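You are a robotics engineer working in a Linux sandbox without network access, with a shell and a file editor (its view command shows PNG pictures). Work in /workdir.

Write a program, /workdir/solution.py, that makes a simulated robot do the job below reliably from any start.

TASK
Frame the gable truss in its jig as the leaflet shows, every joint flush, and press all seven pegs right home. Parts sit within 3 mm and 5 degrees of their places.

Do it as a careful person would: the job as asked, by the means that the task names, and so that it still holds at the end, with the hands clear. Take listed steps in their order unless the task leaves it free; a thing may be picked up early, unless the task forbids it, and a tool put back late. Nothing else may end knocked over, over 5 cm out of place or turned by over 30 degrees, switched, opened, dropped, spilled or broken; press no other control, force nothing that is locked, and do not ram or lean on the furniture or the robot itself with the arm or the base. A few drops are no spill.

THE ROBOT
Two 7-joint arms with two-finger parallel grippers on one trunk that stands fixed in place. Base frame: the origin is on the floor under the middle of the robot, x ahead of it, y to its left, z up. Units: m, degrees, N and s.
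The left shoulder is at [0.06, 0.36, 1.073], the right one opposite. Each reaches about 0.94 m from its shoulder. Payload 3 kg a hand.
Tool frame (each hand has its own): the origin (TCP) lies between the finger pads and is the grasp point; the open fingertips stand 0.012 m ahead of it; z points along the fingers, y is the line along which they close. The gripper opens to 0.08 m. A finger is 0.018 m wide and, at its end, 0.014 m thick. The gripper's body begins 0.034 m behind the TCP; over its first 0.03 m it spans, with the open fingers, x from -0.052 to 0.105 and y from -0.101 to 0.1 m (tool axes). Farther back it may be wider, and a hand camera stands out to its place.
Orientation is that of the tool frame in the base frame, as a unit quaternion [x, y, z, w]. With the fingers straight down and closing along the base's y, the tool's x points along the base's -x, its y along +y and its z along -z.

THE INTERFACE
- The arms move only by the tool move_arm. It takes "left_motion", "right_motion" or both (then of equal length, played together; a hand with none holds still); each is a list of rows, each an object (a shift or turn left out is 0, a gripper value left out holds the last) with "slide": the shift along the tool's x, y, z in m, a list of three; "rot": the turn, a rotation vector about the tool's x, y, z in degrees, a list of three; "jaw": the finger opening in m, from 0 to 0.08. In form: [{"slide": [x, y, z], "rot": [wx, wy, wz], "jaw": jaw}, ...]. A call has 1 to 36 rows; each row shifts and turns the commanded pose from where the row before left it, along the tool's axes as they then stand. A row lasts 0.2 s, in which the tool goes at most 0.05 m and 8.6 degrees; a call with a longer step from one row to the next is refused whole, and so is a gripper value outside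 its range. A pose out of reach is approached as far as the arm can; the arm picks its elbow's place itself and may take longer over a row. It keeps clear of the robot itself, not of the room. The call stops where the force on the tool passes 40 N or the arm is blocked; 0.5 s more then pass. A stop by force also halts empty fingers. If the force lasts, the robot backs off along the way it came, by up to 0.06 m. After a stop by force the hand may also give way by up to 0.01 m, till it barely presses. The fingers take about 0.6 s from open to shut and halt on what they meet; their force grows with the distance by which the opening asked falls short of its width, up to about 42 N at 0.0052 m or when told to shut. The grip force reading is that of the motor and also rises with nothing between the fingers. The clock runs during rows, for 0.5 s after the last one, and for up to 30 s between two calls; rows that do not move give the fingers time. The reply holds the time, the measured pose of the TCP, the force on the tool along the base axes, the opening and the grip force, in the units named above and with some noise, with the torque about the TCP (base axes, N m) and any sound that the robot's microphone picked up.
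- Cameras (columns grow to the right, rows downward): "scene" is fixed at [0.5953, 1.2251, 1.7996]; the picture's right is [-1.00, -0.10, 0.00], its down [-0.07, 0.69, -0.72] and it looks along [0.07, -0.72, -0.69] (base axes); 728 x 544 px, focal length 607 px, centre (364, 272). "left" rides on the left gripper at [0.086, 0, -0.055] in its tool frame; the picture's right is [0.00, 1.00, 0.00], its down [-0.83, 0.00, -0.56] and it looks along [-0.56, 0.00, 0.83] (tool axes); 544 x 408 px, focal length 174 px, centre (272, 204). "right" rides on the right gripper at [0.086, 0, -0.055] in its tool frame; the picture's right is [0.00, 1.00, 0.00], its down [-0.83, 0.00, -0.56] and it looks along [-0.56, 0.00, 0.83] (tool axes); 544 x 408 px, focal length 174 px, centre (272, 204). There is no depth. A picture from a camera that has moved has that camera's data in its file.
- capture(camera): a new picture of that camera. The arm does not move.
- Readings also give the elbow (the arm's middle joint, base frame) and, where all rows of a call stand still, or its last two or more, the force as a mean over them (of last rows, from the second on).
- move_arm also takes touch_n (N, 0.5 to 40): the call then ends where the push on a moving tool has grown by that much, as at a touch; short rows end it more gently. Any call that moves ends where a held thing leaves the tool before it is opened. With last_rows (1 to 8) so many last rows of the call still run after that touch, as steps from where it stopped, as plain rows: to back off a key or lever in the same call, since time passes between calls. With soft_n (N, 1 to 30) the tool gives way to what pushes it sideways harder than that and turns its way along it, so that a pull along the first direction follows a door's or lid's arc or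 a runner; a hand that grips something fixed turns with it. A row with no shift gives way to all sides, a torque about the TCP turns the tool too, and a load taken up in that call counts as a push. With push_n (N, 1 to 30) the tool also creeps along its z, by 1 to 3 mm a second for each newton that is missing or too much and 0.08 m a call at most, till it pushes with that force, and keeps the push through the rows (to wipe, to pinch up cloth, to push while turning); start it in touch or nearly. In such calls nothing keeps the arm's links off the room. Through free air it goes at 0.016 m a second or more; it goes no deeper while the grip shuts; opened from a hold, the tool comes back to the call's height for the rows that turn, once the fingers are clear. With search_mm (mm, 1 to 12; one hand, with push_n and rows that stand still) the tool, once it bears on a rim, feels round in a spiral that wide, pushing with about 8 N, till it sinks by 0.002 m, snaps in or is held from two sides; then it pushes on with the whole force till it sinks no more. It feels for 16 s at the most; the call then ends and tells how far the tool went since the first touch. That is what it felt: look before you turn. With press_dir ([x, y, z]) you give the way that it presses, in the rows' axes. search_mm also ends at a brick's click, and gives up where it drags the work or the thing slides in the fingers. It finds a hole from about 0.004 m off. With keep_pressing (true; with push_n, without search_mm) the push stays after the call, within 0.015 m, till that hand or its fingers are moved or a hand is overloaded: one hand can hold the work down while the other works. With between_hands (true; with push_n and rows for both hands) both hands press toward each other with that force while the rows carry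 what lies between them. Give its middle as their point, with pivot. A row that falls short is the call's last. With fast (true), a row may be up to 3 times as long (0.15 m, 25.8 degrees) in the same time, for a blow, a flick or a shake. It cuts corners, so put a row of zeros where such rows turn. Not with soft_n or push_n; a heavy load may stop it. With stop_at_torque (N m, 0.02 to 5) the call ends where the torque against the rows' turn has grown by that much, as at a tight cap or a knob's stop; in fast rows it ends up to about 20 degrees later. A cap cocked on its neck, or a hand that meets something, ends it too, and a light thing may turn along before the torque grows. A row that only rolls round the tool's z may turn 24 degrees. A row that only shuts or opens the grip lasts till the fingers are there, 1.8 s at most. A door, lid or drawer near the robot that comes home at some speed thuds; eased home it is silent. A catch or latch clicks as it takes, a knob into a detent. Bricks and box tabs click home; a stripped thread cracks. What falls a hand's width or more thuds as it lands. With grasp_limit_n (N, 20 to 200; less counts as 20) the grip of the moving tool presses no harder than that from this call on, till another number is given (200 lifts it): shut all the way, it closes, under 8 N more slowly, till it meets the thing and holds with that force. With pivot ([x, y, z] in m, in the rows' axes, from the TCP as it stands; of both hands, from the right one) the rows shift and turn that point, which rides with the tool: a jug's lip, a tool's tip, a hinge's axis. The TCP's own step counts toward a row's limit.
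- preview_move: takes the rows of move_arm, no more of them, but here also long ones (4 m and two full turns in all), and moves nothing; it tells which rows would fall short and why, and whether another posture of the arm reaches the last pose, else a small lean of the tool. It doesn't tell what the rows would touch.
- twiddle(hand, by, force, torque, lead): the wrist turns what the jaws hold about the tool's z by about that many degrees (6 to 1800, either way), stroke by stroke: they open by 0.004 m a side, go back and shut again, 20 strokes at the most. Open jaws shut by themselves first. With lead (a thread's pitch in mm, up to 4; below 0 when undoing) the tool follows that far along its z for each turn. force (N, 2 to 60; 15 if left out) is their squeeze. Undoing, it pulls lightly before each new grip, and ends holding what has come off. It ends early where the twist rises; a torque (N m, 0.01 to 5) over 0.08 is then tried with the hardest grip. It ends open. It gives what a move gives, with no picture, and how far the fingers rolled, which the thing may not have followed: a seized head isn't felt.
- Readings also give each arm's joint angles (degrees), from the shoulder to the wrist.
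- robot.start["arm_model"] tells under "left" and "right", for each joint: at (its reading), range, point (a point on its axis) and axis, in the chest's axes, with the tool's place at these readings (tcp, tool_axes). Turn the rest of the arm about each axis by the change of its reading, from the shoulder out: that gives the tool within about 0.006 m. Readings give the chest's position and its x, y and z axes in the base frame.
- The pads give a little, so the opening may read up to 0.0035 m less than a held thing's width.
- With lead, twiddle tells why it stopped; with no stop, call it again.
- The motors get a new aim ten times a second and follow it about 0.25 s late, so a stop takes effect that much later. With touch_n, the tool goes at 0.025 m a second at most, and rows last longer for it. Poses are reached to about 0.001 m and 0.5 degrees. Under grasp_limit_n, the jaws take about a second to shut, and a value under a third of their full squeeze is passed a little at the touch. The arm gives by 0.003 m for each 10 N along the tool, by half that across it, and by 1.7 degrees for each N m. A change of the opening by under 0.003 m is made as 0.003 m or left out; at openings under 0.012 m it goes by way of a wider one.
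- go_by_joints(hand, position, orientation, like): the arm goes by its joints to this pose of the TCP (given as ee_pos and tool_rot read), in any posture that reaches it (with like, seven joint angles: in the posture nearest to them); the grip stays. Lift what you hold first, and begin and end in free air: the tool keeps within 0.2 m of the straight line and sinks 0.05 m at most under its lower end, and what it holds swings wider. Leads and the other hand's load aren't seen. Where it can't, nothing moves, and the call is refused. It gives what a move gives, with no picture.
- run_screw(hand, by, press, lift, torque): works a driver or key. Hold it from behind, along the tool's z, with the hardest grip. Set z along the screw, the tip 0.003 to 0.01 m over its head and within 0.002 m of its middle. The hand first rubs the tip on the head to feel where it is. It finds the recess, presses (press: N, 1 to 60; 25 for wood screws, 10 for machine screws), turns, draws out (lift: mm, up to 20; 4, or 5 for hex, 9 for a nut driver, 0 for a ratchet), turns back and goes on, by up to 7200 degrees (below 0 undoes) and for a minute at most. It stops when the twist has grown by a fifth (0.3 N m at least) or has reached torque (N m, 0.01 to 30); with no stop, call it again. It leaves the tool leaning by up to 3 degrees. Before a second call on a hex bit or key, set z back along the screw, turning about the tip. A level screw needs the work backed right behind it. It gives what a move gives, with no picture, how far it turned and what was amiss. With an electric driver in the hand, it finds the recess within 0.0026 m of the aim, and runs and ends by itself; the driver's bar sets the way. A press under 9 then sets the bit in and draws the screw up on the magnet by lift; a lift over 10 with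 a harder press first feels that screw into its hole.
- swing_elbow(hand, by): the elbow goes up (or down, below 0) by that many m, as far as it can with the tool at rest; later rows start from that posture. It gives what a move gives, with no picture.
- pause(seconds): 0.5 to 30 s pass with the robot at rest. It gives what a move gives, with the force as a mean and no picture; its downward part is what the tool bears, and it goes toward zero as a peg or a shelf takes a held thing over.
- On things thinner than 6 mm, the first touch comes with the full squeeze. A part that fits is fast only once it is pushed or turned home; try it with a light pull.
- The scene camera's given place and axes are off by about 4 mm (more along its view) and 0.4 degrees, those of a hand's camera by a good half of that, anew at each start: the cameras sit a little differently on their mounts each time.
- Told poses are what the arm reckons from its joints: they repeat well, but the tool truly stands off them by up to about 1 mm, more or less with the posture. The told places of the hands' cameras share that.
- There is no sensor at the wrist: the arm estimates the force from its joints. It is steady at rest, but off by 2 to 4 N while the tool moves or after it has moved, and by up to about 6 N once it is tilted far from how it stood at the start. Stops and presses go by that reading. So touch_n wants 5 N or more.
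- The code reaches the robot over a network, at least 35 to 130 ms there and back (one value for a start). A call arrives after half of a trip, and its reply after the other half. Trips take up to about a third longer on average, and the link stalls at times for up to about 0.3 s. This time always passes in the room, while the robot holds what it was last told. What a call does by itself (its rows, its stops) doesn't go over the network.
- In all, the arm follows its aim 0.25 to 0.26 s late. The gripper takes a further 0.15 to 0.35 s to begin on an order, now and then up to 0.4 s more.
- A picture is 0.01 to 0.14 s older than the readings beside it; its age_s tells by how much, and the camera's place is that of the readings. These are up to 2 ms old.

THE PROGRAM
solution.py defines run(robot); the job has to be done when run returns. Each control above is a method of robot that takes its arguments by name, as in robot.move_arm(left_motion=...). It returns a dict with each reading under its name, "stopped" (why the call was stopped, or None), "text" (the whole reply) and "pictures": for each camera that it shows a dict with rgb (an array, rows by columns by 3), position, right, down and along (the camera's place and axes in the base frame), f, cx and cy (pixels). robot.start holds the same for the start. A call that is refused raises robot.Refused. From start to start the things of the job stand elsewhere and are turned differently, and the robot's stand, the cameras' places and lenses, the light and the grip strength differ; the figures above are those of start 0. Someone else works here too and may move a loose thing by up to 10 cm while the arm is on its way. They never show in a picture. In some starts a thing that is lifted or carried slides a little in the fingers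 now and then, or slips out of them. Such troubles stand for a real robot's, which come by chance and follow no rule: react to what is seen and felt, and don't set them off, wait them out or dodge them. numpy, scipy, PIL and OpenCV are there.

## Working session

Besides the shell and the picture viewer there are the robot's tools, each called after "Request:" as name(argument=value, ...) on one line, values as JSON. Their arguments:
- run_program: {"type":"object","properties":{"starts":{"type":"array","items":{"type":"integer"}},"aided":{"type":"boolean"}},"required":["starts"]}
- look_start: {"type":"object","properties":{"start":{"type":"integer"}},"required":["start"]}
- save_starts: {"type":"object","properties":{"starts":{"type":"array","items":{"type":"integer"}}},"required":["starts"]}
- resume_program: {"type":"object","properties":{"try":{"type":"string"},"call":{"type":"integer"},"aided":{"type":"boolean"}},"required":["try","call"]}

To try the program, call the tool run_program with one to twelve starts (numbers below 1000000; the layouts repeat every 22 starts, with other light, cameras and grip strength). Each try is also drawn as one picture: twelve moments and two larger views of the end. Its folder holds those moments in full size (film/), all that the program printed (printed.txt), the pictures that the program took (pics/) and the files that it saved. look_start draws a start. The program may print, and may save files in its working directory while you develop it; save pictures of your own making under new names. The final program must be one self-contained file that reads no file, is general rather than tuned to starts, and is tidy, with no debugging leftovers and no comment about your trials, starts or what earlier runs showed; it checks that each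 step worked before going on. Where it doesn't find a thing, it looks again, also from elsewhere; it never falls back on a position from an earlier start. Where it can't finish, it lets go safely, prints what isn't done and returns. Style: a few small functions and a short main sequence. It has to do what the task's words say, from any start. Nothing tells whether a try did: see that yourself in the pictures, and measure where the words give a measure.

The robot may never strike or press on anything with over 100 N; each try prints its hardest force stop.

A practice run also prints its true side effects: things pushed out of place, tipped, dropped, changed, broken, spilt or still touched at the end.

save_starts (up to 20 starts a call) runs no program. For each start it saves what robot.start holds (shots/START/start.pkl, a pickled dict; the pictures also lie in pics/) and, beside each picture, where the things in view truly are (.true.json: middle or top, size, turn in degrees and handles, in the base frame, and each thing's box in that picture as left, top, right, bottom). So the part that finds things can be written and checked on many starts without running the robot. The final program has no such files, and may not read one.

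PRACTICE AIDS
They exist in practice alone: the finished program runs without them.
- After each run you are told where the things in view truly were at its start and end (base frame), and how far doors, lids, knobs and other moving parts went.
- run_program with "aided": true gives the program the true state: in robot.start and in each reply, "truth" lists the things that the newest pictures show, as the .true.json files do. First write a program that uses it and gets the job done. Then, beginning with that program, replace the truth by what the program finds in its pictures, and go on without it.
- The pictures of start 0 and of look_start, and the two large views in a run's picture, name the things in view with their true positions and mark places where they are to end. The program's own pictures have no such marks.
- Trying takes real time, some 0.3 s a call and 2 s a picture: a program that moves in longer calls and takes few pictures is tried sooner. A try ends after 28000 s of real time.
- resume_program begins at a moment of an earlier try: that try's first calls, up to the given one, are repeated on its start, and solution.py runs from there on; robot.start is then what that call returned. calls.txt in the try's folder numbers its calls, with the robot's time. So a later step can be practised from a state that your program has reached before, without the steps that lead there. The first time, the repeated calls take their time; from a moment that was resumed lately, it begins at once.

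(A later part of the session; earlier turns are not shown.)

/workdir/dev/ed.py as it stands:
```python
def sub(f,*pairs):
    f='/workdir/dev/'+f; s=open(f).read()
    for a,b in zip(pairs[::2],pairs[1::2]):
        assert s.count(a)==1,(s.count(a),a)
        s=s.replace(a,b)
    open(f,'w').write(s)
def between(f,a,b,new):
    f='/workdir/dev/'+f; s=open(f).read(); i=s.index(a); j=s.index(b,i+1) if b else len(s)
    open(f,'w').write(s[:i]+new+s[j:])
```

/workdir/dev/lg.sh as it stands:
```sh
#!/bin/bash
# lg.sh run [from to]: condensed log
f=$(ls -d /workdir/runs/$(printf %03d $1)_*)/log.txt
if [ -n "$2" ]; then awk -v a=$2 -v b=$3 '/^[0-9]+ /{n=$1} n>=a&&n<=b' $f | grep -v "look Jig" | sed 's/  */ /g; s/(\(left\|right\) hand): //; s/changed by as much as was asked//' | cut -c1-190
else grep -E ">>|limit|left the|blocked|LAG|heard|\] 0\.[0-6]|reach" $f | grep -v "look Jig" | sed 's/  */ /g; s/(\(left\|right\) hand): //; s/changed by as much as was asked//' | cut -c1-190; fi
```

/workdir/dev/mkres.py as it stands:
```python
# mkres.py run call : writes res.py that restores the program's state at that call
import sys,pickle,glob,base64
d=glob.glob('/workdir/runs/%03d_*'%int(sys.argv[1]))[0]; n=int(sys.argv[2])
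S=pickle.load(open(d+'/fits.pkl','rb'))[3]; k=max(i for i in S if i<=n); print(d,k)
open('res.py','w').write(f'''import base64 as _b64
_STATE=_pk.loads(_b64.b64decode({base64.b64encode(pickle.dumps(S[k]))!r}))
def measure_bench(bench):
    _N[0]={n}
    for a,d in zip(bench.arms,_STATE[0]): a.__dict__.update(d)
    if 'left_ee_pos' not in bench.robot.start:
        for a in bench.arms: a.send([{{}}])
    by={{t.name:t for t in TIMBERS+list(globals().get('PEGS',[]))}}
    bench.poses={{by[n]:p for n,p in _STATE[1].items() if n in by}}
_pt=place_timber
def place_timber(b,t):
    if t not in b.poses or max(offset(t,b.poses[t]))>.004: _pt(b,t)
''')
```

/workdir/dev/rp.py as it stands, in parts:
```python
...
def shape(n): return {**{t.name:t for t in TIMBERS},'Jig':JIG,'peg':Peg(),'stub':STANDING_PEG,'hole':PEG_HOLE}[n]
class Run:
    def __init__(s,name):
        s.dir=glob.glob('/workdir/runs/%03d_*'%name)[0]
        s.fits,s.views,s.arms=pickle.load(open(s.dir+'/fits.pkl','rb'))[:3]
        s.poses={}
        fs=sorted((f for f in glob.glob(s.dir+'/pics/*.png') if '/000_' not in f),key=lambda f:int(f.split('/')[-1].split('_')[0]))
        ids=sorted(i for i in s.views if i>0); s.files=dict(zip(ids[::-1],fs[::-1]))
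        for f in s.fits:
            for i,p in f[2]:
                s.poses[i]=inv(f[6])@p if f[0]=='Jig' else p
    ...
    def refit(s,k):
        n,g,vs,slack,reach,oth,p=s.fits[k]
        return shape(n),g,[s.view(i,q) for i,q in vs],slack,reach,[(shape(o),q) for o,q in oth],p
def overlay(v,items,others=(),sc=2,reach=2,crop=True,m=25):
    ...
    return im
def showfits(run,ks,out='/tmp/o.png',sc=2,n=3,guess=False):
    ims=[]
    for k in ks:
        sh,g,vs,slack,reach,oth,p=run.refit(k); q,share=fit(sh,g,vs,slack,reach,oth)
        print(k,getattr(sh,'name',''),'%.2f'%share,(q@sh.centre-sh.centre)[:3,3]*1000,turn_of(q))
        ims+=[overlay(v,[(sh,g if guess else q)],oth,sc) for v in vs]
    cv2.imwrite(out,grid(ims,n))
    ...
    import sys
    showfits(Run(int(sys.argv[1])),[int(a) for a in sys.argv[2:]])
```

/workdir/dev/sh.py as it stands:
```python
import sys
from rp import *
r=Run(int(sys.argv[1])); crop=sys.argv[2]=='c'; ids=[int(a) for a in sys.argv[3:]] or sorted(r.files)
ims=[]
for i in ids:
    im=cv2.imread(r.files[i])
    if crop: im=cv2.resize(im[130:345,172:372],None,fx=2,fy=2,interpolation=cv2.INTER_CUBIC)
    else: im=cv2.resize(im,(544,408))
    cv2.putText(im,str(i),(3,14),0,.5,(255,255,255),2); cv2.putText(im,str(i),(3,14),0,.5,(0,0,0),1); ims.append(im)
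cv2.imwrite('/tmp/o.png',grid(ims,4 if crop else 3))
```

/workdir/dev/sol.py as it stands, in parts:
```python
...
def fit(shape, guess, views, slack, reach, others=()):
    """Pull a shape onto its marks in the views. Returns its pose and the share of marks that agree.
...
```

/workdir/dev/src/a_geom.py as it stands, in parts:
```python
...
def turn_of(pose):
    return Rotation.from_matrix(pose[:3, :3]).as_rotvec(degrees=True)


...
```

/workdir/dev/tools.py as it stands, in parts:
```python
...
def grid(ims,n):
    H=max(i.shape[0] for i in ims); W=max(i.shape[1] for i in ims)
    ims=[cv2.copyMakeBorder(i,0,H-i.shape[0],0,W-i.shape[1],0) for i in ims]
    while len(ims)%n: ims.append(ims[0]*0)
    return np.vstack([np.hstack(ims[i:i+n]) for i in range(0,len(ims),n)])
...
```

```bash
cd /workdir/dev; python3 - <<'E'
from ed import *
sub('rp.py',"s.dir=glob.glob('/workdir/runs/%03d_*'%name)[0]","a=str(name).split('.'); s.dir=glob.glob('/workdir/runs/%03d_start%s'%(int(a[0]),(a+['*'])[1]))[0]","Run(int(sys.argv[1]))","Run(sys.argv[1])")
sub('sh.py',"Run(int(sys.argv[1]))","Run(sys.argv[1])")
sub('mkres.py',"d=glob.glob('/workdir/runs/%03d_*'%int(sys.argv[1]))[0]","a=sys.argv[1].split('.'); d=glob.glob('/workdir/runs/%03d_start%s'%(int(a[0]),(a+['*'])[1]))[0]")
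sub('lg.sh','f=$(ls -d /workdir/runs/$(printf %03d $1)_*)/log.txt','r=${1%%.*}; s=${1#*.}; [ "$s" = "$1" ] && s="*"; f=$(ls -d /workdir/runs/$(printf %03d $r)_start$s)/log.txt')
E
./lg.sh 14.0 20 75; ./lg.sh 14.5 90 120
```

```text
21 l travel [ 40. 161. 110.2] w80.0 F [-0.1, -1.9, -2.1] 
 fit#9 calibrate Jig [22] 0.98 d [-1.2 1.7 -0.5] [0.01 0.39 0.11] 
 fit#10 overview Jig [23] 0.43 d [ 4.9 -13.4 -0. ] [-0.26 -0.34 -0.29] 
>> find_timber ('tie beam', [3, 5, 14, 16, 23], 0.78, '[-158.8 3.3 3.8] [0.12 1.01 2.97]')
>> find_timber ('left rafter', [3, 5, 14, 16, 23], 0.72, '[136.9 426.2 15.4] [ 0.13 -0.33 54.6 ]')
>> find_timber ('right rafter', [3, 5, 14, 16, 23], 0.56, '[ 153.7 -418.2 22.7] [ -0.26 0.63 -49.99]')
>> find_timber ('king post', [3, 5, 14, 16, 23], 0.71, '[ 39.3 517. 26.2] [ -0.72 -0.16 -177.84]')
>> find_timber ('left strut', [3, 5, 14, 16, 23], 0.87, '[-176.5 455.9 25.4] [ 0.35 0.24 35.81]')
>> find_timber ('right strut', [3, 5, 14, 16, 23], 0.5, '[-111.8 -474.3 15.9] [ -0.22 0.35 -24.19]')
>> plan_carry ('tie beam', 'left', '[0. 0. 0.] [-180. 0. 0.]', '[0. 0. 0.] [0. 0. 0.]', True)
24 l travel [-159.3 3. 95.9] w54.0 F [0.3, 1.1, -1.1] 
25 l travel [-158.9 2.7 63.2] w54.0 F [-1.4, -0.9, -1.2] 
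 fit#12 refit tie beam [26] 1.00 d [-0.3 -0.8 -1. ] [-0.66 -0.35 0.04] at [-158. 3.1 -13.3] [0.48 0.35 3.01]
27 l grasp_timber [-158. 4.1 42. ] w54.0 F [-0.5, 0.0, -1.3] 
28 l grasp_timber [-157.2 2.2 2.9] w54.0 F [-0.5, -0.8, -0.7] {'touch_n': 10} 
 fit#14 refit tie beam [29] 0.97 d [-0.4 -0. 0.3] [-0.11 0.28 -0.01] at [-158. 2.7 -12.9] [0.21 0.24 3. ]
30 l close_on [-157.6 2.2 3. ] w38.0 F [-1.0, -0.6, -0.5] 
31 l lower_timber [-158.3 1.9 22.9] w38.0 F [0.2, -0.5, -4.0] 
32 l travel [-159.1 1.9 81.7] w38.0 F [-1.0, -0.4, -3.3] 
33 l travel [ 0.6 0.6 82.4] w38.0 F [-1.9, -1.0, -4.3] 
34 l travel [-0.2 -0.1 65.7] w38.0 F [-0.2, 0.1, -4.5] 
 fit#16 refit tie beam [35] 0.95 d [-0. 0.6 0.5] [ 0.12 0.4 -0.13] at [-0.7 -0.1 50.2] [-0.49 -0.03 -0.19]
36 l lower_timber [ 0.6 -0.3 65.3] w38.0 F [-0.7, 0.9, -3.6] 
37 l lower_timber [ 0.6 -0. 38.5] w38.0 F [-0.1, -0.2, -3.8] {'touch_n': 8} 
 fit#18 refit tie beam [38] 0.94 d [0.2 0.1 0.1] [0.08 0.07 0.05] at [-0. 0.1 23. ] [-0.08 0.21 0.35]
39 l lower_timber [ 0.5 0.1 38.6] w38.0 F [-0.3, -0.1, -3.7] 
40 l lower_timber [ 0.9 -0.6 15.4] w38.0 F [-1.6, -0.5, -2.8] {'touch_n': 12} STOP row 14  
41 l place_timber [ 0.9 -0.6 15.5] w44.0 F [-0.6, 0.0, -0.9] 
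42 l place_timber [ 0.4 -0.1 95.1] w44.0 F [-0.7, -0.4, -2.7] 
 fit#20 refit tie beam [43] 0.99 d [1. 0. 0.1] [-0.39 0.08 -0.02] at [0.3 0.4 0. ] [-0.15 -0.34 0.17]
>> place_timber ('tie beam', array([1.5, 1. ]))
>> plan_carry ('king post', 'left', '[0. 0. 0.] [-180. 0. 0.]', '[0. 0. 0.] [0. 0. 0.]', True)
44 l travel [ 39. 517.8 93.2] w44.0 F [0.5, 0.1, -1.3] 
45 l travel [ 39.2 516.5 86.6] w73.0 F [-0.6, -0.1, -1.3] 
 fit#22 refit king post [46] 0.99 d [ -1.5 6.8 -11.5] [-0.07 0.34 0.21] at [-55.1 510.3 -13.2] [ -0.19 -0.04 -177.63]
47 l grasp_timber [ 40.6 510.2 42.2] w73.0 F [-0.6, -0.9, -1.2] 
48 l grasp_timber [ 40.4 509.8 14.9] w73.0 F [0.1, -0.7, -1.1] {'touch_n': 10} 
 fit#24 refit king post [49] 0.52 d [ 0.1 0.4 -0.3] [-0.03 0.19 -0.01] at [-55.2 509.9 -13.5] [ 0.09 0.02 -177.65]
50 l place_timber [ 40.4 509.7 14.9] w73.0 F [0.2, -0.8, -1.2] 
51 l place_timber [ 40.5 509.5 95.2] w73.0 F [-0.3, 0.4, -1.3] 
52 l travel [ -9.4 449.9 200.4] w80.0 F [-1.2, 0.2, -1.7] 
54 l travel [-10.1 570.3 199.7] w80.0 F [0.4, -0.4, -2.5] 
>> find_timber ('king post', [53, 55], 0.96, '[ 40.9 509.8 15.4] [ -0.2 0.25 -177.65]')
>> find_timber ('king post', [53, 55], 0.97, '[ 40.8 509.8 16.7] [ -0.59 0.13 -177.64]')
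>> plan_carry ('king post', 'left', '[0. 0. 0.] [-180. 0. 0.]', '[0. 0. 0.] [0. 0. 0.]', True)
56 l travel [ 41.5 509.4 95.1] w73.0 F [-1.2, -0.3, -1.2] 
57 l travel [ 40.6 510.3 77. ] w73.0 F [-0.2, 0.3, -1.7] 
 fit#28 refit king post [58] 0.86 d [-0.2 -0.2 -2.1] [ 0.12 0.28 -0.01] at [-55. 510. -13.4] [ -0.16 -0.04 -177.65]
59 l grasp_timber [ 41.3 510.5 41.8] w73.0 F [-1.5, -0.6, -0.5] 
60 l grasp_timber [ 40.9 509.8 14.4] w73.0 F [-1.2, 0.2, -1.2] {'touch_n': 10} 
 fit#30 refit king post [61] 0.50 d [ 0.2 0.1 -0. ] [-0.04 0.17 0.01] at [-55.3 509.9 -13.4] [ 0.11 0.03 -177.64]
62 l place_timber [ 40.8 509.7 14.5] w73.0 F [-1.0, 0.4, -1.2] 
63 l place_timber [ 40.9 510.9 94.9] w73.0 F [-0.7, -1.7, -0.5] 
64 l travel [ -9.2 449.4 199.9] w80.0 F [-0.4, -0.7, -0.7] 
66 l travel [ -9.1 569.8 199.5] w80.0 F [-0.9, 0.0, -1.1] 
>> find_timber ('king post', [65, 67], 0.95, '[ 40.9 509.8 15.5] [ -0.16 0.28 -177.66]')
>> find_timber ('king post', [65, 67], 0.97, '[ 40.8 509.8 16.8] [ -0.56 0.16 -177.65]')
>> plan_carry ('king post', 'left', '[0. 0. 0.] [-180. 0. 0.]', '[0. 0. 0.] [0. 0. 0.]', True)
68 l travel [ 40.7 509.3 94.4] w73.0 F [0.2, -0.9, -0.6] 
69 l travel [ 40.6 509. 76.7] w73.0 F [-1.3, 0.3, 0.0] 
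 fit#34 refit king post [70] 0.86 d [-0.1 -0.2 -2.2] [0.17 0.25 0. ] at [-55.1 510. -13.4] [ -0.16 -0.09 -177.65]
71 l grasp_timber [ 41. 509.7 41.3] w73.0 F [0.6, -1.3, -1.2] 
72 l grasp_timber [ 40.9 510.1 14.9] w73.0 F [0.0, -0.6, 0.2] {'touch_n': 10} 
 fit#36 refit king post [73] 0.50 d [ 0. 0.2 -0.1] [-0. 0.12 -0. ] at [-55.1 509.8 -13.5] [ 0.03 -0.08 -177.65]
74 l place_timber [ 41.1 510. 14.6] w73.0 F [0.1, -0.6, 0.1] 
75 l place_timber [ 40.8 510.2 94.3] w73.0 F [0.6, 0.1, -1.5] 
90 l lower_timber [90.3 64.5 28. ] w32.0 F [-0.2, 1.1, -1.5] {'touch_n': 12} STOP row 15  
91 l place_timber [89.6 64.9 28.1] w38.0 F [0.4, -0.1, -2.2] 
92 l place_timber [ 89.4 63.8 107.4] w38.0 F [-0.2, 1.4, -3.1] 
 fit#46 refit left strut [93] 0.99 d [ 0. 0.8 -0.6] [-0.19 0.14 0.84] at [ 0.3 1. -0.9] [-0.3 -0.09 0.58]
>> place_timber ('left strut', array([1.4, 1.2]))
>> plan_carry ('right strut', 'left', '[ 0. -0. 0.] [ 0. 180. 0.]', '[0. 0. 0.] [0. 0. 0.]', True)
94 l travel [ -92.3 -485.6 93.2] w38.0 F [1.2, 3.7, -1.1] 
95 l travel [ -92.1 -486.1 76.1] w48.0 F [-1.7, 0.8, -1.0] 
 fit#48 refit right strut [96] 1.00 d [ 0.2 1. -0.2] [-0.22 -0.08 -0.09] at [-181.2 -421.5 -12.6] [ -0.16 0.5 -56.35]
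97 l grasp_timber [ -91. -486. 42.8] w48.0 F [0.6, 1.3, -1.9] 
98 l grasp_timber [ -91.5 -486.4 15.7] w48.0 F [-1.0, -0.1, -1.9] {'touch_n': 10} 
 fit#50 refit right strut [99] 0.89 d [-0.3 -0.1 0.6] [ 0.29 0.08 -0.05] at [-181.2 -421.2 -12. ] [ -0.02 0.22 -56.41]
100 l close_on [ -91.4 -486.4 15.9] w32.0 F [-0.9, 0.1, -2.3] 
101 l lower_timber [ -90.9 -486.4 36.4] w32.0 F [-1.3, 0.5, -2.5] 
102 l travel [ -90.7 -486. 94.2] w32.0 F [0.0, 0.3, -2.2] 
103 l travel [ -34. -353.8 94.7] w0.0 F [-1.1, 0.0, -1.2] STOP row 9 the held thing left the tool 
104 l place_timber [ -33.7 -353.5 94.9] w38.0 F [-0.8, -0.3, -2.2] 
105 l place_timber [ -34.2 -353.3 175.1] w38.0 F [-1.0, 2.4, -2.9] 
106 l travel [-164.7 291.8 238.8] w79.6 F [-0.6, 1.4, -1.4] 
107 r travel [ -84.3 -413.1 201.4] w80.0 F [-1.6, 1.1, -0.3] 
109 r travel [ -84.1 -293.2 199.7] w80.0 F [-0.3, 0.0, -1.1] 
>> find_timber ('right strut', [108, 110], 0.46, '[ -36.8 -420.4 18.5] [ -0.02 0.19 -58.54]')
>> find_timber ('right strut', [108, 110], 0.31, '[ 100.2 -706.3 28.7] [ 0.05 -0.01 -129.68]')
111 r travel [ 0.5 -499.9 199.2] w80.0 F [-1.0, 0.7, -1.7] 
113 r travel [-165.5 -791.3 236. ] w80.0 F [-1.2, 1.0, -1.5] 
114 l travel [ -0.5 -199.4 199.9] w79.6 F [-2.9, 1.4, -2.4] 
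116 l travel [ 0.1 200. 199.7] w79.6 F [-1.1, -0.3, -2.3] 
118 l travel [ -0. 499.7 199.9] w79.6 F [-1.8, 0.2, -3.1] 
>> find_timber ('right strut', [112, 115, 117, 119], 0.68, '[359. 715.3 16.1] [ 0.01 -0.01 53.1 ]')
>> find_timber ('right strut', [112, 115, 117, 119], 0.31, '[ -39.2 -421.4 26.7] [ 0.02 0.04 -65.81]')
120 l travel [-164.4 291.8 238.6] w79.6 F [-0.1, -0.1, -1.6] 
```

View /workdir/runs/014_start1/film.png

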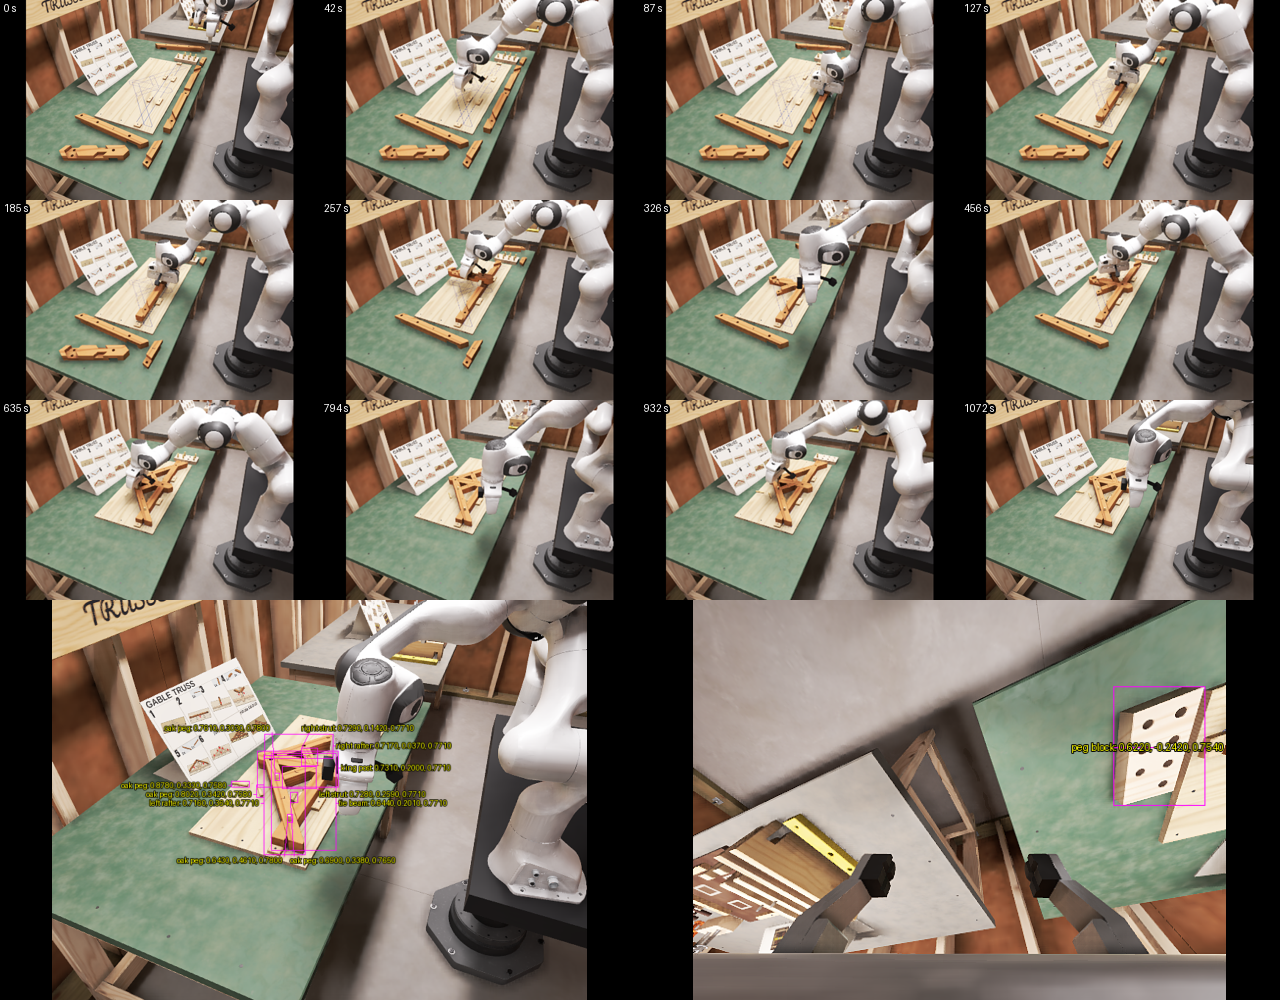

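```bash
cd /workdir/dev; ./lg.sh 14.1 | grep -v " press " | cut -c1-170 | head -70; ./lg.sh 14.1 255 300 | grep -v "insert_peg.*\] $"
```

```text
 fit#10 overview Jig [23] 0.69 d [-2.2 -6.4 -0.1] [-0.14 0.11 -0.07] 
>> find_timber ('tie beam', [3, 5, 14, 16, 23], 0.9, '[-152.2 -5.5 4.2] [0.02 0.7 0.19]')
>> find_timber ('left rafter', [3, 5, 14, 16, 23], 0.62, '[114. 430.8 15.7] [-0.25 0.24 47.39]')
>> find_timber ('right rafter', [3, 5, 14, 16, 23], 0.66, '[ 83.5 -615.1 14.5] [ 0.44 0.51 138.61]')
>> find_timber ('king post', [3, 5, 14, 16, 23], 0.66, '[108. 581.3 18.1] [ 0.2 0.65 21.77]')
>> find_timber ('left strut', [3, 5, 14, 16, 23], 0.63, '[-137.4 493.3 11.2] [ 0.15 0.18 33.44]')
>> find_timber ('right strut', [3, 5, 14, 16, 23], 0.8, '[-157.9 -457.7 14.6] [ -0.05 0.22 -37.79]')
>> plan_carry ('tie beam', 'left', '[0. 0. 0.] [-180. 0. 0.]', '[0. 0. 0.] [0. 0. 0.]', True)
>> find_timber ('tie beam', [33, 35], 0.95, '[-151.6 -5.5 3.2] [-0.06 -0.61 0.1 ]')
>> find_timber ('tie beam', [33, 35], 0.98, '[-151.9 -5.8 4. ] [-0.05 -0.73 0.1 ]')
>> plan_carry ('tie beam', 'left', '[0. 0. 0.] [-180. 0. 0.]', '[0. 0. 0.] [0. 0. 0.]', True)
 fit#22 refit tie beam [50] 0.31 d [0.1 0.3 0.1] [-0.04 0.03 -0.07] at [-0.1 0.5 22.9] [-0.14 0.14 0.04]
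 fit#24 refit tie beam [54] 0.24 d [ 1.6 0.2 -0.1] [-0.03 0.86 -0.02] at [-0.5 1.1 22.9] [-0.56 -0.09 0. ]
 fit#26 refit tie beam [58] 0.41 d [2.6 0.4 0.2] [-0.01 1.07 -0.12] at [-0.8 2.8 23. ] [-0.77 -0.07 -0.01]
 fit#28 refit tie beam [62] 0.32 d [2.4 0.5 0.1] [-0. 1.11 -0.13] at [-1.2 1.8 23.6] [-0.81 -0.06 -0.02]
 fit#30 refit tie beam [66] 0.32 d [2.7 0.4 0.2] [ 0.02 1.2 -0.13] at [-0.8 2.5 22.8] [-0.9 -0.04 -0.02]
 fit#32 refit tie beam [70] 0.26 d [2.9 0.4 0.7] [ 0.01 1.28 -0.13] at [-1.3 3.3 23.2] [-0.98 -0.05 -0.02]
 fit#34 refit tie beam [74] 0.41 d [2.1 0.4 0.2] [ 0.01 1.14 -0.12] at [-0.8 1.3 23.3] [-0.84 -0.05 -0.02]
 fit#36 refit tie beam [78] 0.41 d [2.4 0.4 0.7] [ 0.04 1.13 -0.14] at [-0.5 1.9 23.5] [-0.83 -0.02 -0.03]
 fit#38 refit tie beam [82] 0.41 d [2.5 0.2 0.7] [ 0.01 1.18 -0.15] at [-1.3 1.9 23.6] [-0.88 -0.05 -0.04]
>> find_timber ('tie beam', [89, 91], 0.88, '[-0.9 0.1 15.2] [ 0.09 0.27 -0.03]')
>> find_timber ('tie beam', [89, 91], 0.88, '[-1.5 -0.2 16.5] [ 0.02 0.11 -0.06]')
>> plan_carry ('tie beam', 'left', '[0. 0. 0.] [-180. 0. 0.]', '[0. 0. 0.] [0. 0. 0.]', True)
 fit#52 refit tie beam [113] 0.24 d [ 2.7 0.3 -0.2] [ 0. 0.58 -0.03] at [-0.6 2.3 22.6] [-0.24 -0.09 0.07]
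 fit#54 refit tie beam [117] 0.27 d [-1.8 0.2 -0.2] [ 0.02 0.85 -0.02] at [-0.6 -1.9 22.9] [-0.5 -0.08 0.08]
 fit#56 refit tie beam [121] 0.12 d [ 3.7 0.2 -0.5] [-0.01 0.83 -0.09] at [-0.4 3.2 22.7] [-0.72 -0.02 0.02]
 fit#58 refit tie beam [125] 0.18 d [ 3.6 0.2 -0.4] [-0.04 0.81 -0. ] at [ 0. 3.2 22.9] [-0.71 -0.05 0.02]
 fit#60 refit tie beam [129] 0.17 d [ 3.8 0.3 -0.3] [-0. 0.82 -0.12] at [-1. 3. 22.7] [-0.72 -0.01 -0.01]
 fit#62 refit tie beam [133] 0.24 d [ 3.4 0.1 -0.3] [ 0.02 0.77 -0.15] at [-0.6 3.2 22.8] [-0.67 0.01 -0.04]
135 l lower_timber [-0.4 -1.9 22.4] w38.0 F [-1.3, -1.9, -0.5] {'touch_n': 12} STOP row 11 passed its limit at 40 N 
>> place_timber ('tie beam', array([0.8, 1.3]))
>> plan_carry ('king post', 'left', '[0. 0. 0.] [ 0. 168. 0.]', '[0. 0. 0.] [0. 0. 0.]', True)
 fit#72 refit king post [156] 0.69 d [ 0.1 0.2 -1.6] [0.11 0.46 0.04] at [ 0.5 0.5 48.9] [0.19 0.49 0.36]
>> place_timber ('king post', array([1. , 0.7]))
>> plan_carry ('left strut', 'left', '[0. 0. 0.] [ -0. 180. -0.]', '[0. 0. 0.] [0. 0. 0.]', True)
>> place_timber ('left strut', array([0.7, 0.9]))
>> plan_carry ('right strut', 'left', '[ 0. -0. 0.] [ 0. 180. 0.]', '[0. 0. 0.] [0. 0. 0.]', True)
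>> find_timber ('right strut', [194, 196], 0.89, '[-157.9 -459. 15.3] [ 0.02 -0.03 -37.5 ]')
>> find_timber ('right strut', [194, 196], 0.76, '[-160.7 -459.4 21.7] [ 0.02 -0.21 -37.77]')
>> plan_carry ('right strut', 'left', '[ 0. -0. 0.] [ 0. 180. 0.]', '[0. 0. 0.] [0. 0. 0.]', True)
>> find_timber ('right strut', [207, 209], 0.88, '[-158.1 -458.8 15.5] [ 0.04 -0.05 -37.53]')
>> find_timber ('right strut', [207, 209], 0.76, '[-160.8 -459.2 21.7] [ 0.07 -0.23 -37.75]')
>> plan_carry ('right strut', 'left', '[ 0. -0. 0.] [ 0. 180. 0.]', '[0. 0. 0.] [0. 0. 0.]', True)
>> find_timber ('right strut', [221, 223], 0.87, '[-158. -458.9 15.3] [ -0.01 -0.06 -37.6 ]')
>> find_timber ('right strut', [221, 223], 0.74, '[-160.7 -459.3 21.7] [ 0.02 -0.24 -37.83]')
>> plan_carry ('right strut', 'left', '[ 0. -0. 0.] [ 0. 180. 0.]', '[0. 0. 0.] [0. 0. 0.]', True)
>> find_timber ('right strut', [235, 237], 0.9, '[-158. -459. 15.4] [ 0.01 -0.06 -37.55]')
>> find_timber ('right strut', [235, 237], 0.79, '[-160.6 -459.5 21.1] [ 0.01 -0.27 -37.78]')
>> plan_carry ('right strut', 'left', '[ 0. -0. 0.] [ 0. 180. 0.]', '[0. 0. 0.] [0. 0. 0.]', True)
243 l grasp_timber [-156.5 -460.4 19.6] w48.1 F [-1.7, 1.1, 6.8] {'touch_n': 10} LAG [ 1.3 -0.9 3.9] [46.4, 61.2, 13.2, 69.7, -15.8, 49.9, -27.8] 
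245 l close_on [-157. -460.5 19.7] w32.0 F [-0.1, -1.3, 6.5] LAG [ 0.8 -1.1 3.8] [46.4, 61.2, 13.2, 69.6, -15.9, 50.0, -27.9] 
>> place_timber ('right strut', array([1. , 1.4]))
>> plan_carry ('left rafter', 'left', '[0. 0. 0.] [ 0. 180. 0.]', '[0. 0. 0.] [0. 0. 0.]', True)
>> place_timber ('left rafter', array([1.5, 1. ]))
>> plan_carry ('right rafter', 'right', '[0. 0. 0.] [ -0. 180. -0.]', '[0. 0. 0.] [0. 0. 0.]', True)
>> place_timber ('right rafter', array([1.9, 1.8]))
>> find_standing_pegs ([319, 321], [array([ -50.1, -424.7, -4.2]), array([ 36.3, -426.9, -4. ]), array([ -6.7, -425.3, -4.3]), array([ -7.3, -468. , -4.5]), array([ -50.3
>> plan_peg ('left', 'lean 18', '[ -50.3 -467. -4.6] [ 0. 0. -49.49]', '[ 0. 260. 17.] [0. 0. 9.86]')
 fit#151 refit stub [338] 0.64 d [-0.6 0.2 -0.1] [-0.08 0.01 -0. ] at [ -0.5 260.2 16.9] [-0.08 0. 9.86]
>> press_peg True
>> plan_peg ('left', 'lean 6', '[ -50.1 -424.7 -4.2] [ 0. 0. -47.48]', '[118.1 102.5 17. ] [ 0. 0. -4.54]')
 fit#158 refit stub [362] 0.54 d [0.1 0.6 0. ] [-0.25 0. 0. ] at [119. 103.3 17. ] [-0.25 0.01 -4.54]
>> find_standing_pegs ([365, 367], [array([ -92.4, -425.7, -4.2]), array([ 36.2, -426. , -4.6]), array([ -92.3, -467.6, -4.1]), array([ -6.6, -425.2, -4.5]), array([ -7.4
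>> plan_peg ('left', 'lean 6', '[ -92.3 -467.6 -4.1] [ 0. 0. -51.81]', '[118.1 102.5 17. ] [ 0. 0. -4.54]')
 fit#164 insert_peg hole [378] 0.67 d [0.6 2.1 0. ] [-0. 0. -0.] at [118.9 104.5 0. ] [-0. 0. -4.54]
379 l insert_peg [120.2 98.8 98.5] w11.7 F [-1.5, -16.0, 7.6] LAG [ 1.4 -5.9 4.9] [-11.3, 42.4, 18.3, 94.5, -16.8, 39.2, 9.6] 
 fit#167 insert_peg hole [382] 0.67 d [0.1 0.3 0. ] [-0. 0. -0.] at [119. 104.8 0. ] [-0. 0. -4.54]
383 l insert_peg [122.3 100.3 99.9] w11.7 F [-0.6, -14.2, 7.1] LAG [ 1.9 -5. 6.5] [-12.1, 42.5, 18.8, 94.6, -15.6, 38.5, 8.0] 
 fit#170 insert_peg hole [386] 0.54 d [4.6 0.4 0. ] [-0. 0. -0.] at [123.6 104.9 0. ] [-0. 0. -4.54]
 fit#174 refit peg [390] 0.58 d [1. 0.6 0.1] [ 0.19 -1.08 0. ] at [115.1 105.6 67.4] [-3. -2.91 -5.21]
256 l lower_timber [ 85.5 -60.1 56.2] w32.0 F [-0.1, -2.0, -2.0] 
257 l lower_timber [ 86. -60.3 49.1] w32.0 F [-2.0, -1.2, 0.3] {'touch_n': 12} STOP row 9  
258 l lower_timber [ 85. -59.9 55.8] w32.0 F [-2.1, -1.0, 0.8] 
 fit#114 refit right strut [259] 1.00 d [-7.3 -0.3 1.3] [0.16 1.27 0.59] at [-5.1 5.4 24.2] [1.1 0.3 0.53]
260 l lower_timber [ 89.5 -64.5 54.7] w32.0 F [-1.6, -1.7, 0.3] 
 fit#116 refit right strut [261] 0.94 d [ 0.2 -0. -0.2] [0.06 0.08 0.04] at [-0.3 0.4 22.8] [-0.22 -0.8 0. ]
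262 l lower_timber [ 89.5 -64.7 54.6] w32.0 F [-1.7, -1.6, 0.6] 
263 l lower_timber [ 90.5 -65.1 31.2] w32.0 F [-0.1, -1.8, -2.9] {'touch_n': 12} STOP row 17  
264 l place_timber [ 90.5 -65.2 31.1] w38.0 F [-0.1, -1.7, -2.4] 
265 l place_timber [ 90. -65.1 111.2] w38.0 F [-1.1, -2.4, -1.2] 
 fit#118 refit right strut [266] 0.99 d [-0.5 0.2 -0.6] [ 0.04 0.43 -0.01] at [ 0.6 0.4 -1.2] [ 0.06 -0.26 -0.12]
>> place_timber ('right strut', array([1. , 1.4]))
>> plan_carry ('left rafter', 'left', '[0. 0. 0.] [ 0. 180. 0.]', '[0. 0. 0.] [0. 0. 0.]', True)
267 l travel [ 99.9 431. 92. ] w38.0 F [-1.2, 1.1, -0.3] 
268 l travel [114.1 430.7 95.5] w54.1 F [-0.6, -1.9, -2.1] 
269 l travel [114.5 430.7 76.3] w54.1 F [-0.5, -1.2, -1.5] 
 fit#120 refit left rafter [270] 1.00 d [-0.2 0.3 0.5] [ 0.11 -0. 0.02] at [ 41.8 267.1 -11.8] [-0.15 0.19 47.41]
271 l grasp_timber [114.2 430.5 43.9] w54.1 F [0.2, -1.1, 0.6] 
272 l grasp_timber [114.9 431. 16.4] w54.1 F [-1.0, -1.5, 2.4] {'touch_n': 10} 
 fit#122 refit left rafter [273] 0.98 d [ 1.2 0.2 -0.7] [0. 0.04 0.03] at [ 43. 267.2 -12.5] [-0.13 0.22 47.44]
274 l close_on [115. 431.4 16.3] w38.0 F [-0.2, -1.6, -0.4] 
275 l lower_timber [114.8 431.2 35.8] w38.0 F [-1.0, -2.0, -1.7] 
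276 l travel [114.5 431.8 93.2] w38.0 F [-3.1, -0.9, -2.5] 
277 l travel [ 99.5 431.2 93.7] w38.0 F [-1.6, -1.4, -1.5] 
278 l travel [ 71.7 163.7 95. ] w38.0 F [0.2, -1.7, -3.2] 
279 l travel [ 72.1 164.4 77.9] w38.0 F [-0.8, -1.8, -3.1] 
 fit#124 refit left rafter [280] 0.98 d [ 0.1 0.4 -0.8] [ 0. 0.35 -0. ] at [ 0.4 0.6 49.1] [-0.14 -0.16 0.22]
281 l lower_timber [ 71.4 164.2 79.2] w38.0 F [-0.9, -1.2, -3.8] 
282 l lower_timber [ 72.2 164.9 52.1] w38.0 F [-1.8, -1.9, -3.8] {'touch_n': 8} 
 fit#126 refit left rafter [283] 1.00 d [ 0.1 -0.1 -0.3] [0.04 0.59 0.18] at [ 0.3 0.7 22.9] [0.35 0.16 0.4 ]
284 l lower_timber [ 71.6 163.6 51.7] w38.0 F [-1.1, -1.5, -3.7] 
285 l lower_timber [ 72.2 163.7 43.2] w38.0 F [-0.4, -2.4, 0.0] {'touch_n': 12} STOP row 9  
286 l lower_timber [ 70.6 164.1 51.7] w38.0 F [-2.2, -1.1, -1.5] 
 fit#128 refit left rafter [287] 0.94 d [-0.3 0.3 -0.2] [ 0.03 -1.82 0.06] at [-1. 0.5 22.3] [-1.6 -1.72 0.3 ]
288 l lower_timber [ 72.2 164.1 53.1] w38.0 F [-1.8, -1.2, -1.3] 
 fit#130 refit left rafter [289] 1.00 d [ 0. 0.1 -0.3] [0.02 0.01 0.12] at [ 0.5 0.5 23.5] [-0.04 -0.45 0.02]
290 l lower_timber [ 71.8 162.8 52. ] w38.0 F [-1.6, -1.3, -2.4] 
291 l lower_timber [ 71.7 162.9 27.8] w38.0 F [-0.4, -0.7, -0.2] {'touch_n': 12} STOP row 15  
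292 l place_timber [ 71.7 163. 27.9] w43.9 F [-0.9, 0.1, 1.2] 
293 l place_timber [ 70.6 163.5 107.4] w43.9 F [-1.9, -0.4, -1.0] 
 fit#132 refit left rafter [294] 1.00 d [-0.9 -0.3 1.7] [-0.1 0.38 -0.24] at [-0.9 -0.1 0.1] [ 0.2 0.12 -0.17]
>> place_timber ('left rafter', array([1.5, 1. ]))
>> plan_carry ('right rafter', 'right', '[0. 0. 0.] [ -0. 180. -0.]', '[0. 0. 0.] [0. 0. 0.]', True)
295 l travel [-164.9 338.6 241.4] w80.1 F [-1.7, -0.1, -0.8] 
297 r travel [ 80.2 -613.4 92.4] w80.1 F [-1.8, 0.1, -1.4] 
298 r travel [ 83.7 -614.6 94.6] w54.1 F [-3.6, 1.3, -2.6] 
299 r travel [ 83.1 -615.1 74.3] w54.1 F [-1.4, -0.1, -0.3] 
 fit#134 refit right rafter [300] 0.95 d [1.7 2.3 0.4] [-0.06 0.73 0.49] at [ 10.3 -453.7 -13.1] [ -0.31 -0.06 139.11]
```

```bash
cd /workdir/dev; for s in 0 1 2 3 4 5; do echo "== $s"; grep -E "fit#.*\] 0\.[0-6]" ../runs/014_start$s/log.txt | awk '{printf "%s ",$1; for(i=2;i<=NF;i++){if($i=="d")break; if(i>2) printf "%s ",$i}; printf "| "}' | sed 's/fit#//g' | cut -c1-1500; echo; done; cat > mo.py <<'E'
# mo.py run:fit ...
import sys
from rp import *
ims=[];R={}
for a in sys.argv[1:]:
    n,ks=a.split(':'); r=R.setdefault(n,Run(n))
    for k in ks.split(','):
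        sh,g,vs,slack,reach,oth,p=r.refit(int(k)); q,share=fit(sh,g,vs,slack,reach,oth)
        print(n,k,getattr(sh,'name',''),'%.2f'%share,(q@sh.centre-sh.centre)[:3,3]*1000,turn_of(q))
        small=not isinstance(sh,(Timber,Jig))
        im=overlay(vs[0],[(sh,q)],oth,5 if small else 2,m=25)
        f=min(520/im.shape[1],400/im.shape[0]); im=cv2.resize(im,None,fx=f,fy=f,interpolation=cv2.INTER_AREA)
        cv2.putText(im,'%s:%s %.2f'%(n,k,share),(60,14),0,.5,(0,255,255),1); ims.append(im)
cv2.imwrite('/tmp/o.png',grid(ims,3 if max(i.shape[1] for i in ims)>400 else 4))
E
./lg.sh 14.1 24 32; ./lg.sh 14.1 186 193
```

```text
== 0
0 Jig [3] 0.38 | 10 Jig [23] 0.43 | 21 Jig [46] 0.00 | 23 Jig [49] 0.00 | 24 king post [49] 0.52 | 27 Jig [58] 0.00 | 29 Jig [61] 0.00 | 30 king post [61] 0.50 | 33 Jig [70] 0.00 | 35 Jig [73] 0.00 | 36 king post [73] 0.50 | 39 Jig [82] 0.00 | 41 Jig [85] 0.00 | 42 king post [85] 0.50 | 45 Jig [94] 0.00 | 47 Jig [97] 0.00 | 48 king post [97] 0.50 | 51 Jig [106] 0.00 | 53 Jig [109] 0.00 | 54 king post [109] 0.52 | 57 Jig [118] 0.00 | 59 Jig [121] 0.00 | 60 king post [121] 0.54 | 63 Jig [130] 0.00 | 65 Jig [133] 0.00 | 66 king post [133] 0.50 | 

== 1
5 Jig [14] 0.42 | 10 Jig [23] 0.69 | 22 tie beam [50] 0.31 | 24 tie beam [54] 0.24 | 26 tie beam [58] 0.41 | 28 tie beam [62] 0.32 | 30 tie beam [66] 0.32 | 32 tie beam [70] 0.26 | 34 tie beam [74] 0.41 | 36 tie beam [78] 0.41 | 38 tie beam [82] 0.41 | 52 tie beam [113] 0.24 | 54 tie beam [117] 0.27 | 56 tie beam [121] 0.12 | 58 tie beam [125] 0.18 | 60 tie beam [129] 0.17 | 62 tie beam [133] 0.24 | 67 Jig [146] 0.00 | 69 Jig [149] 0.00 | 72 king post [156] 0.69 | 77 Jig [167] 0.00 | 79 Jig [170] 0.00 | 87 Jig [187] 0.00 | 89 Jig [194] 0.54 | 91 Jig [200] 0.00 | 93 Jig [207] 0.47 | 95 Jig [214] 0.00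 | 97 Jig [221] 0.27 | 99 Jig [228] 0.00 | 101 Jig [235] 0.44 | 103 Jig [241] 0.00 | 105 Jig [244] 0.00 | 121 Jig [273] 0.00 | 123 Jig [280] 0.36 | 125 Jig [283] 0.00 | 127 Jig [287] 0.00 | 129 Jig [289] 0.00 | 131 Jig [294] 0.33 | 133 Jig [300] 0.00 | 135 Jig [303] 0.00 | 137 Jig [309] 0.00 | 139 Jig [312] 0.00 | 141 Jig [317] 0.00 | 143 Jig [319] 0.00 | 144 Jig [321] 0.00 | 145 Jig [326] 0.00 | 147 Jig [333] 0.00 | 150 Jig [338] 0.00 | 151 stub [338] 0.64 | 152 Jig [351] 0.00 | 154 Jig [357] 0.00 | 157 Jig [362] 0.00 | 158 stub [362] 0.54 | 159 Jig [365] 0.00 | 160 Jig [367] 0.00 | 161 Jig [372] 0.00 | 163 Jig [378] 0.00 | 164 hole [378] 0.67 | 166 Jig [382] 0.00 | 167 hole [382] 0.67 | 169 Jig [386] 0.00 | 170 hole [386] 0.54 | 172 Jig [390] 0.00 | 174 peg [390] 0.58 | 175 Jig [394] 0.00 | 176 hole [394] 0.67 | 178 Jig [398] 0.00 | 181 Jig [402] 0.00 | 183 peg [402] 0.68 | 184 J

== 2
21 Jig [46] 0.29 | 23 Jig [49] 0.00 | 25 Jig [54] 0.37 | 27 Jig [57] 0.59 | 29 Jig [60] 0.38 | 37 Jig [77] 0.00 | 39 Jig [80] 0.00 | 47 Jig [98] 0.00 | 48 right strut [98] 0.00 | 51 Jig [107] 0.00 | 53 Jig [110] 0.00 | 57 Jig [119] 0.00 | 63 Jig [131] 0.00 | 71 Jig [149] 0.00 | 73 Jig [152] 0.00 | 75 Jig [159] 0.37 | 77 Jig [162] 0.29 | 79 Jig [166] 0.24 | 81 Jig [168] 0.39 | 83 Jig [172] 0.30 | 85 Jig [174] 0.33 | 87 Jig [178] 0.32 | 89 Jig [180] 0.00 | 91 Jig [184] 0.00 | 93 Jig [186] 0.00 | 95 Jig [193] 0.57 | 97 Jig [197] 0.52 | 99 Jig [200] 0.00 | 103 Jig [208] 0.00 | 105 Jig [213] 0.55 | 111 Jig [227] 0.00 | 113 Jig [230] 0.00 | 115 Jig [235] 0.00 | 117 Jig [237] 0.00 | 118 Jig [239] 0.00 | 119 Jig [243] 0.00 | 121 Jig [250] 0.00 | 124 Jig [255] 0.00 | 125 stub [255] 0.51 | 126 Jig [257] 0.00 | 127 Jig [259] 0.00 | 128 Jig [262] 0.00 | 129 Jig [264] 0.00 | 130 Jig [268] 0.00 | 132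 Jig [275] 0.00 | 135 Jig [279] 0.00 | 136 hole [279] 0.62 | 138 Jig [283] 0.00 | 139 hole [283] 0.67 | 141 Jig [287] 0.00 | 142 hole [287] 0.67 | 143 peg [287] 0.61 | 144 Jig [291] 0.00 | 145 hole [291] 0.62 | 146 peg [291] 0.57 | 147 Jig [295] 0.00 | 150 Jig [299] 0.00 | 151 hole [299] 0.58 | 152 peg [299] 0.63 | 153 Jig [304] 0.00 | 154 stub [304] 0.41 | 155 Jig [306] 0.00 | 156 Jig [308] 0.00 | 157 Jig [311] 0.00 | 158 Jig [313] 0.00 | 159 Jig [315] 0.00 | 160 Jig [317] 0.00 | 161 Jig [322] 0.00 | 163 Jig [329] 0.00 | 164 hole [329] 0.58 | 166 Jig [333] 0.00 | 167 hole [333] 0.62 | 169 Jig 

== 3
21 Jig [46] 0.00 | 23 Jig [49] 0.00 | 25 Jig [54] 0.00 | 29 Jig [60] 0.00 | 30 king post [60] 0.56 | 32 king post [66] 0.60 | 34 king post [69] 0.54 | 37 Jig [78] 0.00 | 39 Jig [81] 0.00 | 47 Jig [98] 0.00 | 49 Jig [101] 0.00 | 59 Jig [120] 0.00 | 67 Jig [138] 0.00 | 69 Jig [141] 0.00 | 71 Jig [148] 0.17 | 73 Jig [151] 0.16 | 75 Jig [155] 0.12 | 77 Jig [159] 0.09 | 79 Jig [161] 0.06 | 81 Jig [165] 0.15 | 83 Jig [167] 0.24 | 85 Jig [171] 0.14 | 87 Jig [173] 0.00 | 89 Jig [177] 0.00 | 93 Jig [187] 0.31 | 95 Jig [190] 0.00 | 97 Jig [195] 0.59 | 99 Jig [198] 0.00 | 101 Jig [203] 0.38 | 103 Jig [208] 0.00 | 105 Jig [211] 0.00 | 108 right rafter [218] 0.68 | 113 Jig [230] 0.00 | 115 Jig [233] 0.00 | 117 Jig [239] 0.00 | 119 Jig [242] 0.00 | 121 Jig [247] 0.00 | 123 Jig [250] 0.00 | 124 Jig [252] 0.00 | 125 Jig [256] 0.00 | 127 Jig [263] 0.00 | 130 Jig [268] 0.00 | 132 Jig [280] 0.00 | 134 Jig [286] 0.00 | 137 Jig [291] 0.00 | 139 Jig [304] 0.00 | 140 Jig [306] 0.00 | 141 Jig [308] 0.00 | 142 Jig [310] 0.00 | 143 Jig [314] 0.00 | 145 Jig [320] 0.00 | 148 Jig [325] 0.00 | 149 stub [325] 0.59 | 150 Jig [339] 0.00 | 152 Jig [345] 0.00 | 155 Jig [350] 0.00 | 157 Jig [363] 0.00 | 158 Jig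 [365] 0.00 | 159 Jig [367] 0.00 | 160 Jig [369] 0.00 | 161 Jig [371] 0.00 | 162 Jig [375] 0.00 | 163 Jig [379] 0.00 | 164 Jig [382] 0.00 | 165 Jig [386] 0.00 | 167 Jig [392] 0.00 | 170 Jig [397] 0.00 | 172 Jig [410] 0.00 | 173 Jig [412] 0.00 | 174 Jig [414] 0.00 | 175 Jig [416] 0.00 | 176 Jig [418] 0.00 

== 4
10 Jig [23] 0.67 | 23 Jig [50] 0.00 | 25 Jig [53] 0.00 | 26 king post [53] 0.54 | 29 Jig [62] 0.00 | 31 Jig [65] 0.00 | 32 king post [65] 0.56 | 34 king post [71] 0.60 | 36 king post [74] 0.58 | 39 Jig [83] 0.00 | 41 Jig [86] 0.00 | 53 Jig [114] 0.00 | 55 Jig [117] 0.00 | 56 right strut [117] 0.69 | 59 Jig [126] 0.00 | 65 Jig [138] 0.00 | 73 Jig [156] 0.00 | 75 Jig [159] 0.00 | 77 Jig [166] 0.24 | 79 Jig [169] 0.16 | 81 Jig [173] 0.21 | 83 Jig [177] 0.22 | 85 Jig [179] 0.18 | 87 Jig [183] 0.15 | 89 Jig [185] 0.00 | 91 Jig [189] 0.00 | 93 Jig [191] 0.00 | 95 Jig [196] 0.43 | 101 Jig [211] 0.00 | 103 Jig [214] 0.00 | 105 Jig [219] 0.00 | 107 Jig [221] 0.00 | 108 Jig [223] 0.00 | 109 Jig [226] 0.00 | 111 Jig [233] 0.00 | 114 Jig [238] 0.00 | 116 Jig [241] 0.00 | 118 Jig [247] 0.00 | 121 Jig [252] 0.00 | 123 Jig [264] 0.00 | 124 Jig [266] 0.00 | 125 Jig [268] 0.00 | 126 Jig [270] 0.00 | 127 Jig [273] 0.00 | 128 Jig [277] 0.00 | 129 Jig [280] 0.00 | 130 Jig [282] 0.00 | 131 Jig [284] 0.00 | 132 Jig [286] 0.00 | 133 Jig [288] 0.00 | 134 Jig [292] 0.00 | 135 Jig [295] 0.00 | 136 Jig [297] 0.00 | 137 Jig [299] 0.00 | 138 Jig [301] 0.00 | 139 Jig [304] 0.00 | 141 Jig [310] 0.00 | 144 Jig [315] 0.00 | 146 Jig [318] 0.00 | 148 Jig [324] 0.00 | 151 Jig [329] 0.00 | 153 Jig [342] 0.00 | 154 Jig [344] 0.00 | 155 Jig [346] 0.00 | 156 Jig [348] 0.00 | 157 Jig [351] 0.00 | 158 Jig [355] 0.00 | 159 Jig [358] 0.00 | 160 Jig [360] 0.00 | 161 Jig [362] 0.00 | 162 Jig [364] 0.00 | 163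 Jig [366] 0.

== 5
10 Jig [23] 0.65 | 25 Jig [52] 0.00 | 26 king post [52] 0.67 | 27 Jig [55] 0.00 | 35 Jig [72] 0.00 | 37 Jig [75] 0.00 | 47 Jig [96] 0.00 | 49 Jig [99] 0.00 | 

24 l travel [-152.5 -5.9 94. ] w54.1 F [-0.9, -0.6, 1.6] 
25 l travel [-152.7 -4.4 64.3] w54.1 F [-1.2, -1.0, 1.8] 
 fit#12 refit tie beam [26] 0.98 d [-0.2 -0.3 -1.5] [-0.36 -0.57 -0.05] at [-152. -5.7 -13.2] [0.59 0.34 0.13]
27 l grasp_timber [-151.5 -5.3 41.7] w54.1 F [-2.4, -0.7, -0.9] 
28 l grasp_timber [-151.4 -6. 4.4] w54.1 F [0.6, -1.1, 1.0] {'touch_n': 10} STOP row 12  
29 l place_timber [-151.4 -6. 4.4] w54.1 F [0.8, -1.1, 1.2] 
30 l place_timber [-151.8 -5.9 83.7] w54.1 F [0.0, -2.2, -0.3] 
31 l travel [-152. -6. 94.3] w54.1 F [-0.6, -1.1, -0.2] 
32 l travel [-202.3 -65.9 200.3] w80.1 F [-0.8, -2.5, -0.6] 
186 l travel [-158.3 -458.2 74.5] w48.1 F [-1.8, -1.4, 0.7] 
 fit#88 refit right strut [187] 1.00 d [ 1.8 -0.1 1. ] [0.06 0.14 0.01] at [-248. -394.5 -12.4] [ 0.1 0.21 -37.78]
188 l grasp_timber [-158.7 -460.2 42.2] w48.1 F [-1.3, -1.4, 0.8] 
189 l grasp_timber [-157.1 -460.8 32.2] w48.1 F [0.1, -1.4, 1.7] {'touch_n': 10} STOP row 6  
190 l place_timber [-158. -459.7 31.9] w48.1 F [-0.4, -0.1, -0.1] 
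191 l place_timber [-158.3 -459.7 111.6] w48.1 F [-1.0, 0.2, 1.8] 
192 l travel [-164.3 337.6 243.5] w80.1 F [-1.0, -2.5, 0.4] 
193 r travel [-208.5 -519. 200. ] w80.1 F [-0.3, -1.6, -1.4] 
```

```bash
cd /workdir/dev; python3 mo.py 14.0:24 14.1:22,56,72,151,158 14.2:125 14.3:34,149 14.4:26,56 14.3:108
```

```text
14.0 24 king post 0.52 [-55.2 509.9 -13.5] [   0.1    0.  -177.6]
14.1 22 tie beam 0.31 [-0.1  0.5 22.9] [-0.1  0.1  0. ]
14.1 56 tie beam 0.12 [-0.4  3.2 22.7] [-0.7 -0.   0. ]
14.1 72 king post 0.69 [ 0.5  0.5 48.9] [0.2 0.5 0.4]
14.1 151 peg 0.64 [ -0.5 260.2  16.9] [-0.1  0.   9.9]
14.1 158 peg 0.54 [119.  103.3  17. ] [-0.2  0.  -4.5]
14.2 125 peg 0.51 [ -2.  258.6  17. ] [ 0.1 -0.  14.7]
14.3 34 king post 0.54 [ 0.2 -0.  23.3] [ 0.2 -0.3  0.1]
14.3 149 peg 0.59 [184.5  15.   17. ] [ 0.1 -0.   0.3]
14.4 26 king post 0.54 [  2.9 526.1 -12.9] [  0.1   0.2 169.6]
14.4 56 right strut 0.69 [-236.  -486.8  -13. ] [  0.2  -0.1 154.3]
14.3 108 right rafter 0.68 [-211.8  -36.6   38.1] [   0.3   -0.7 -143.3]
```

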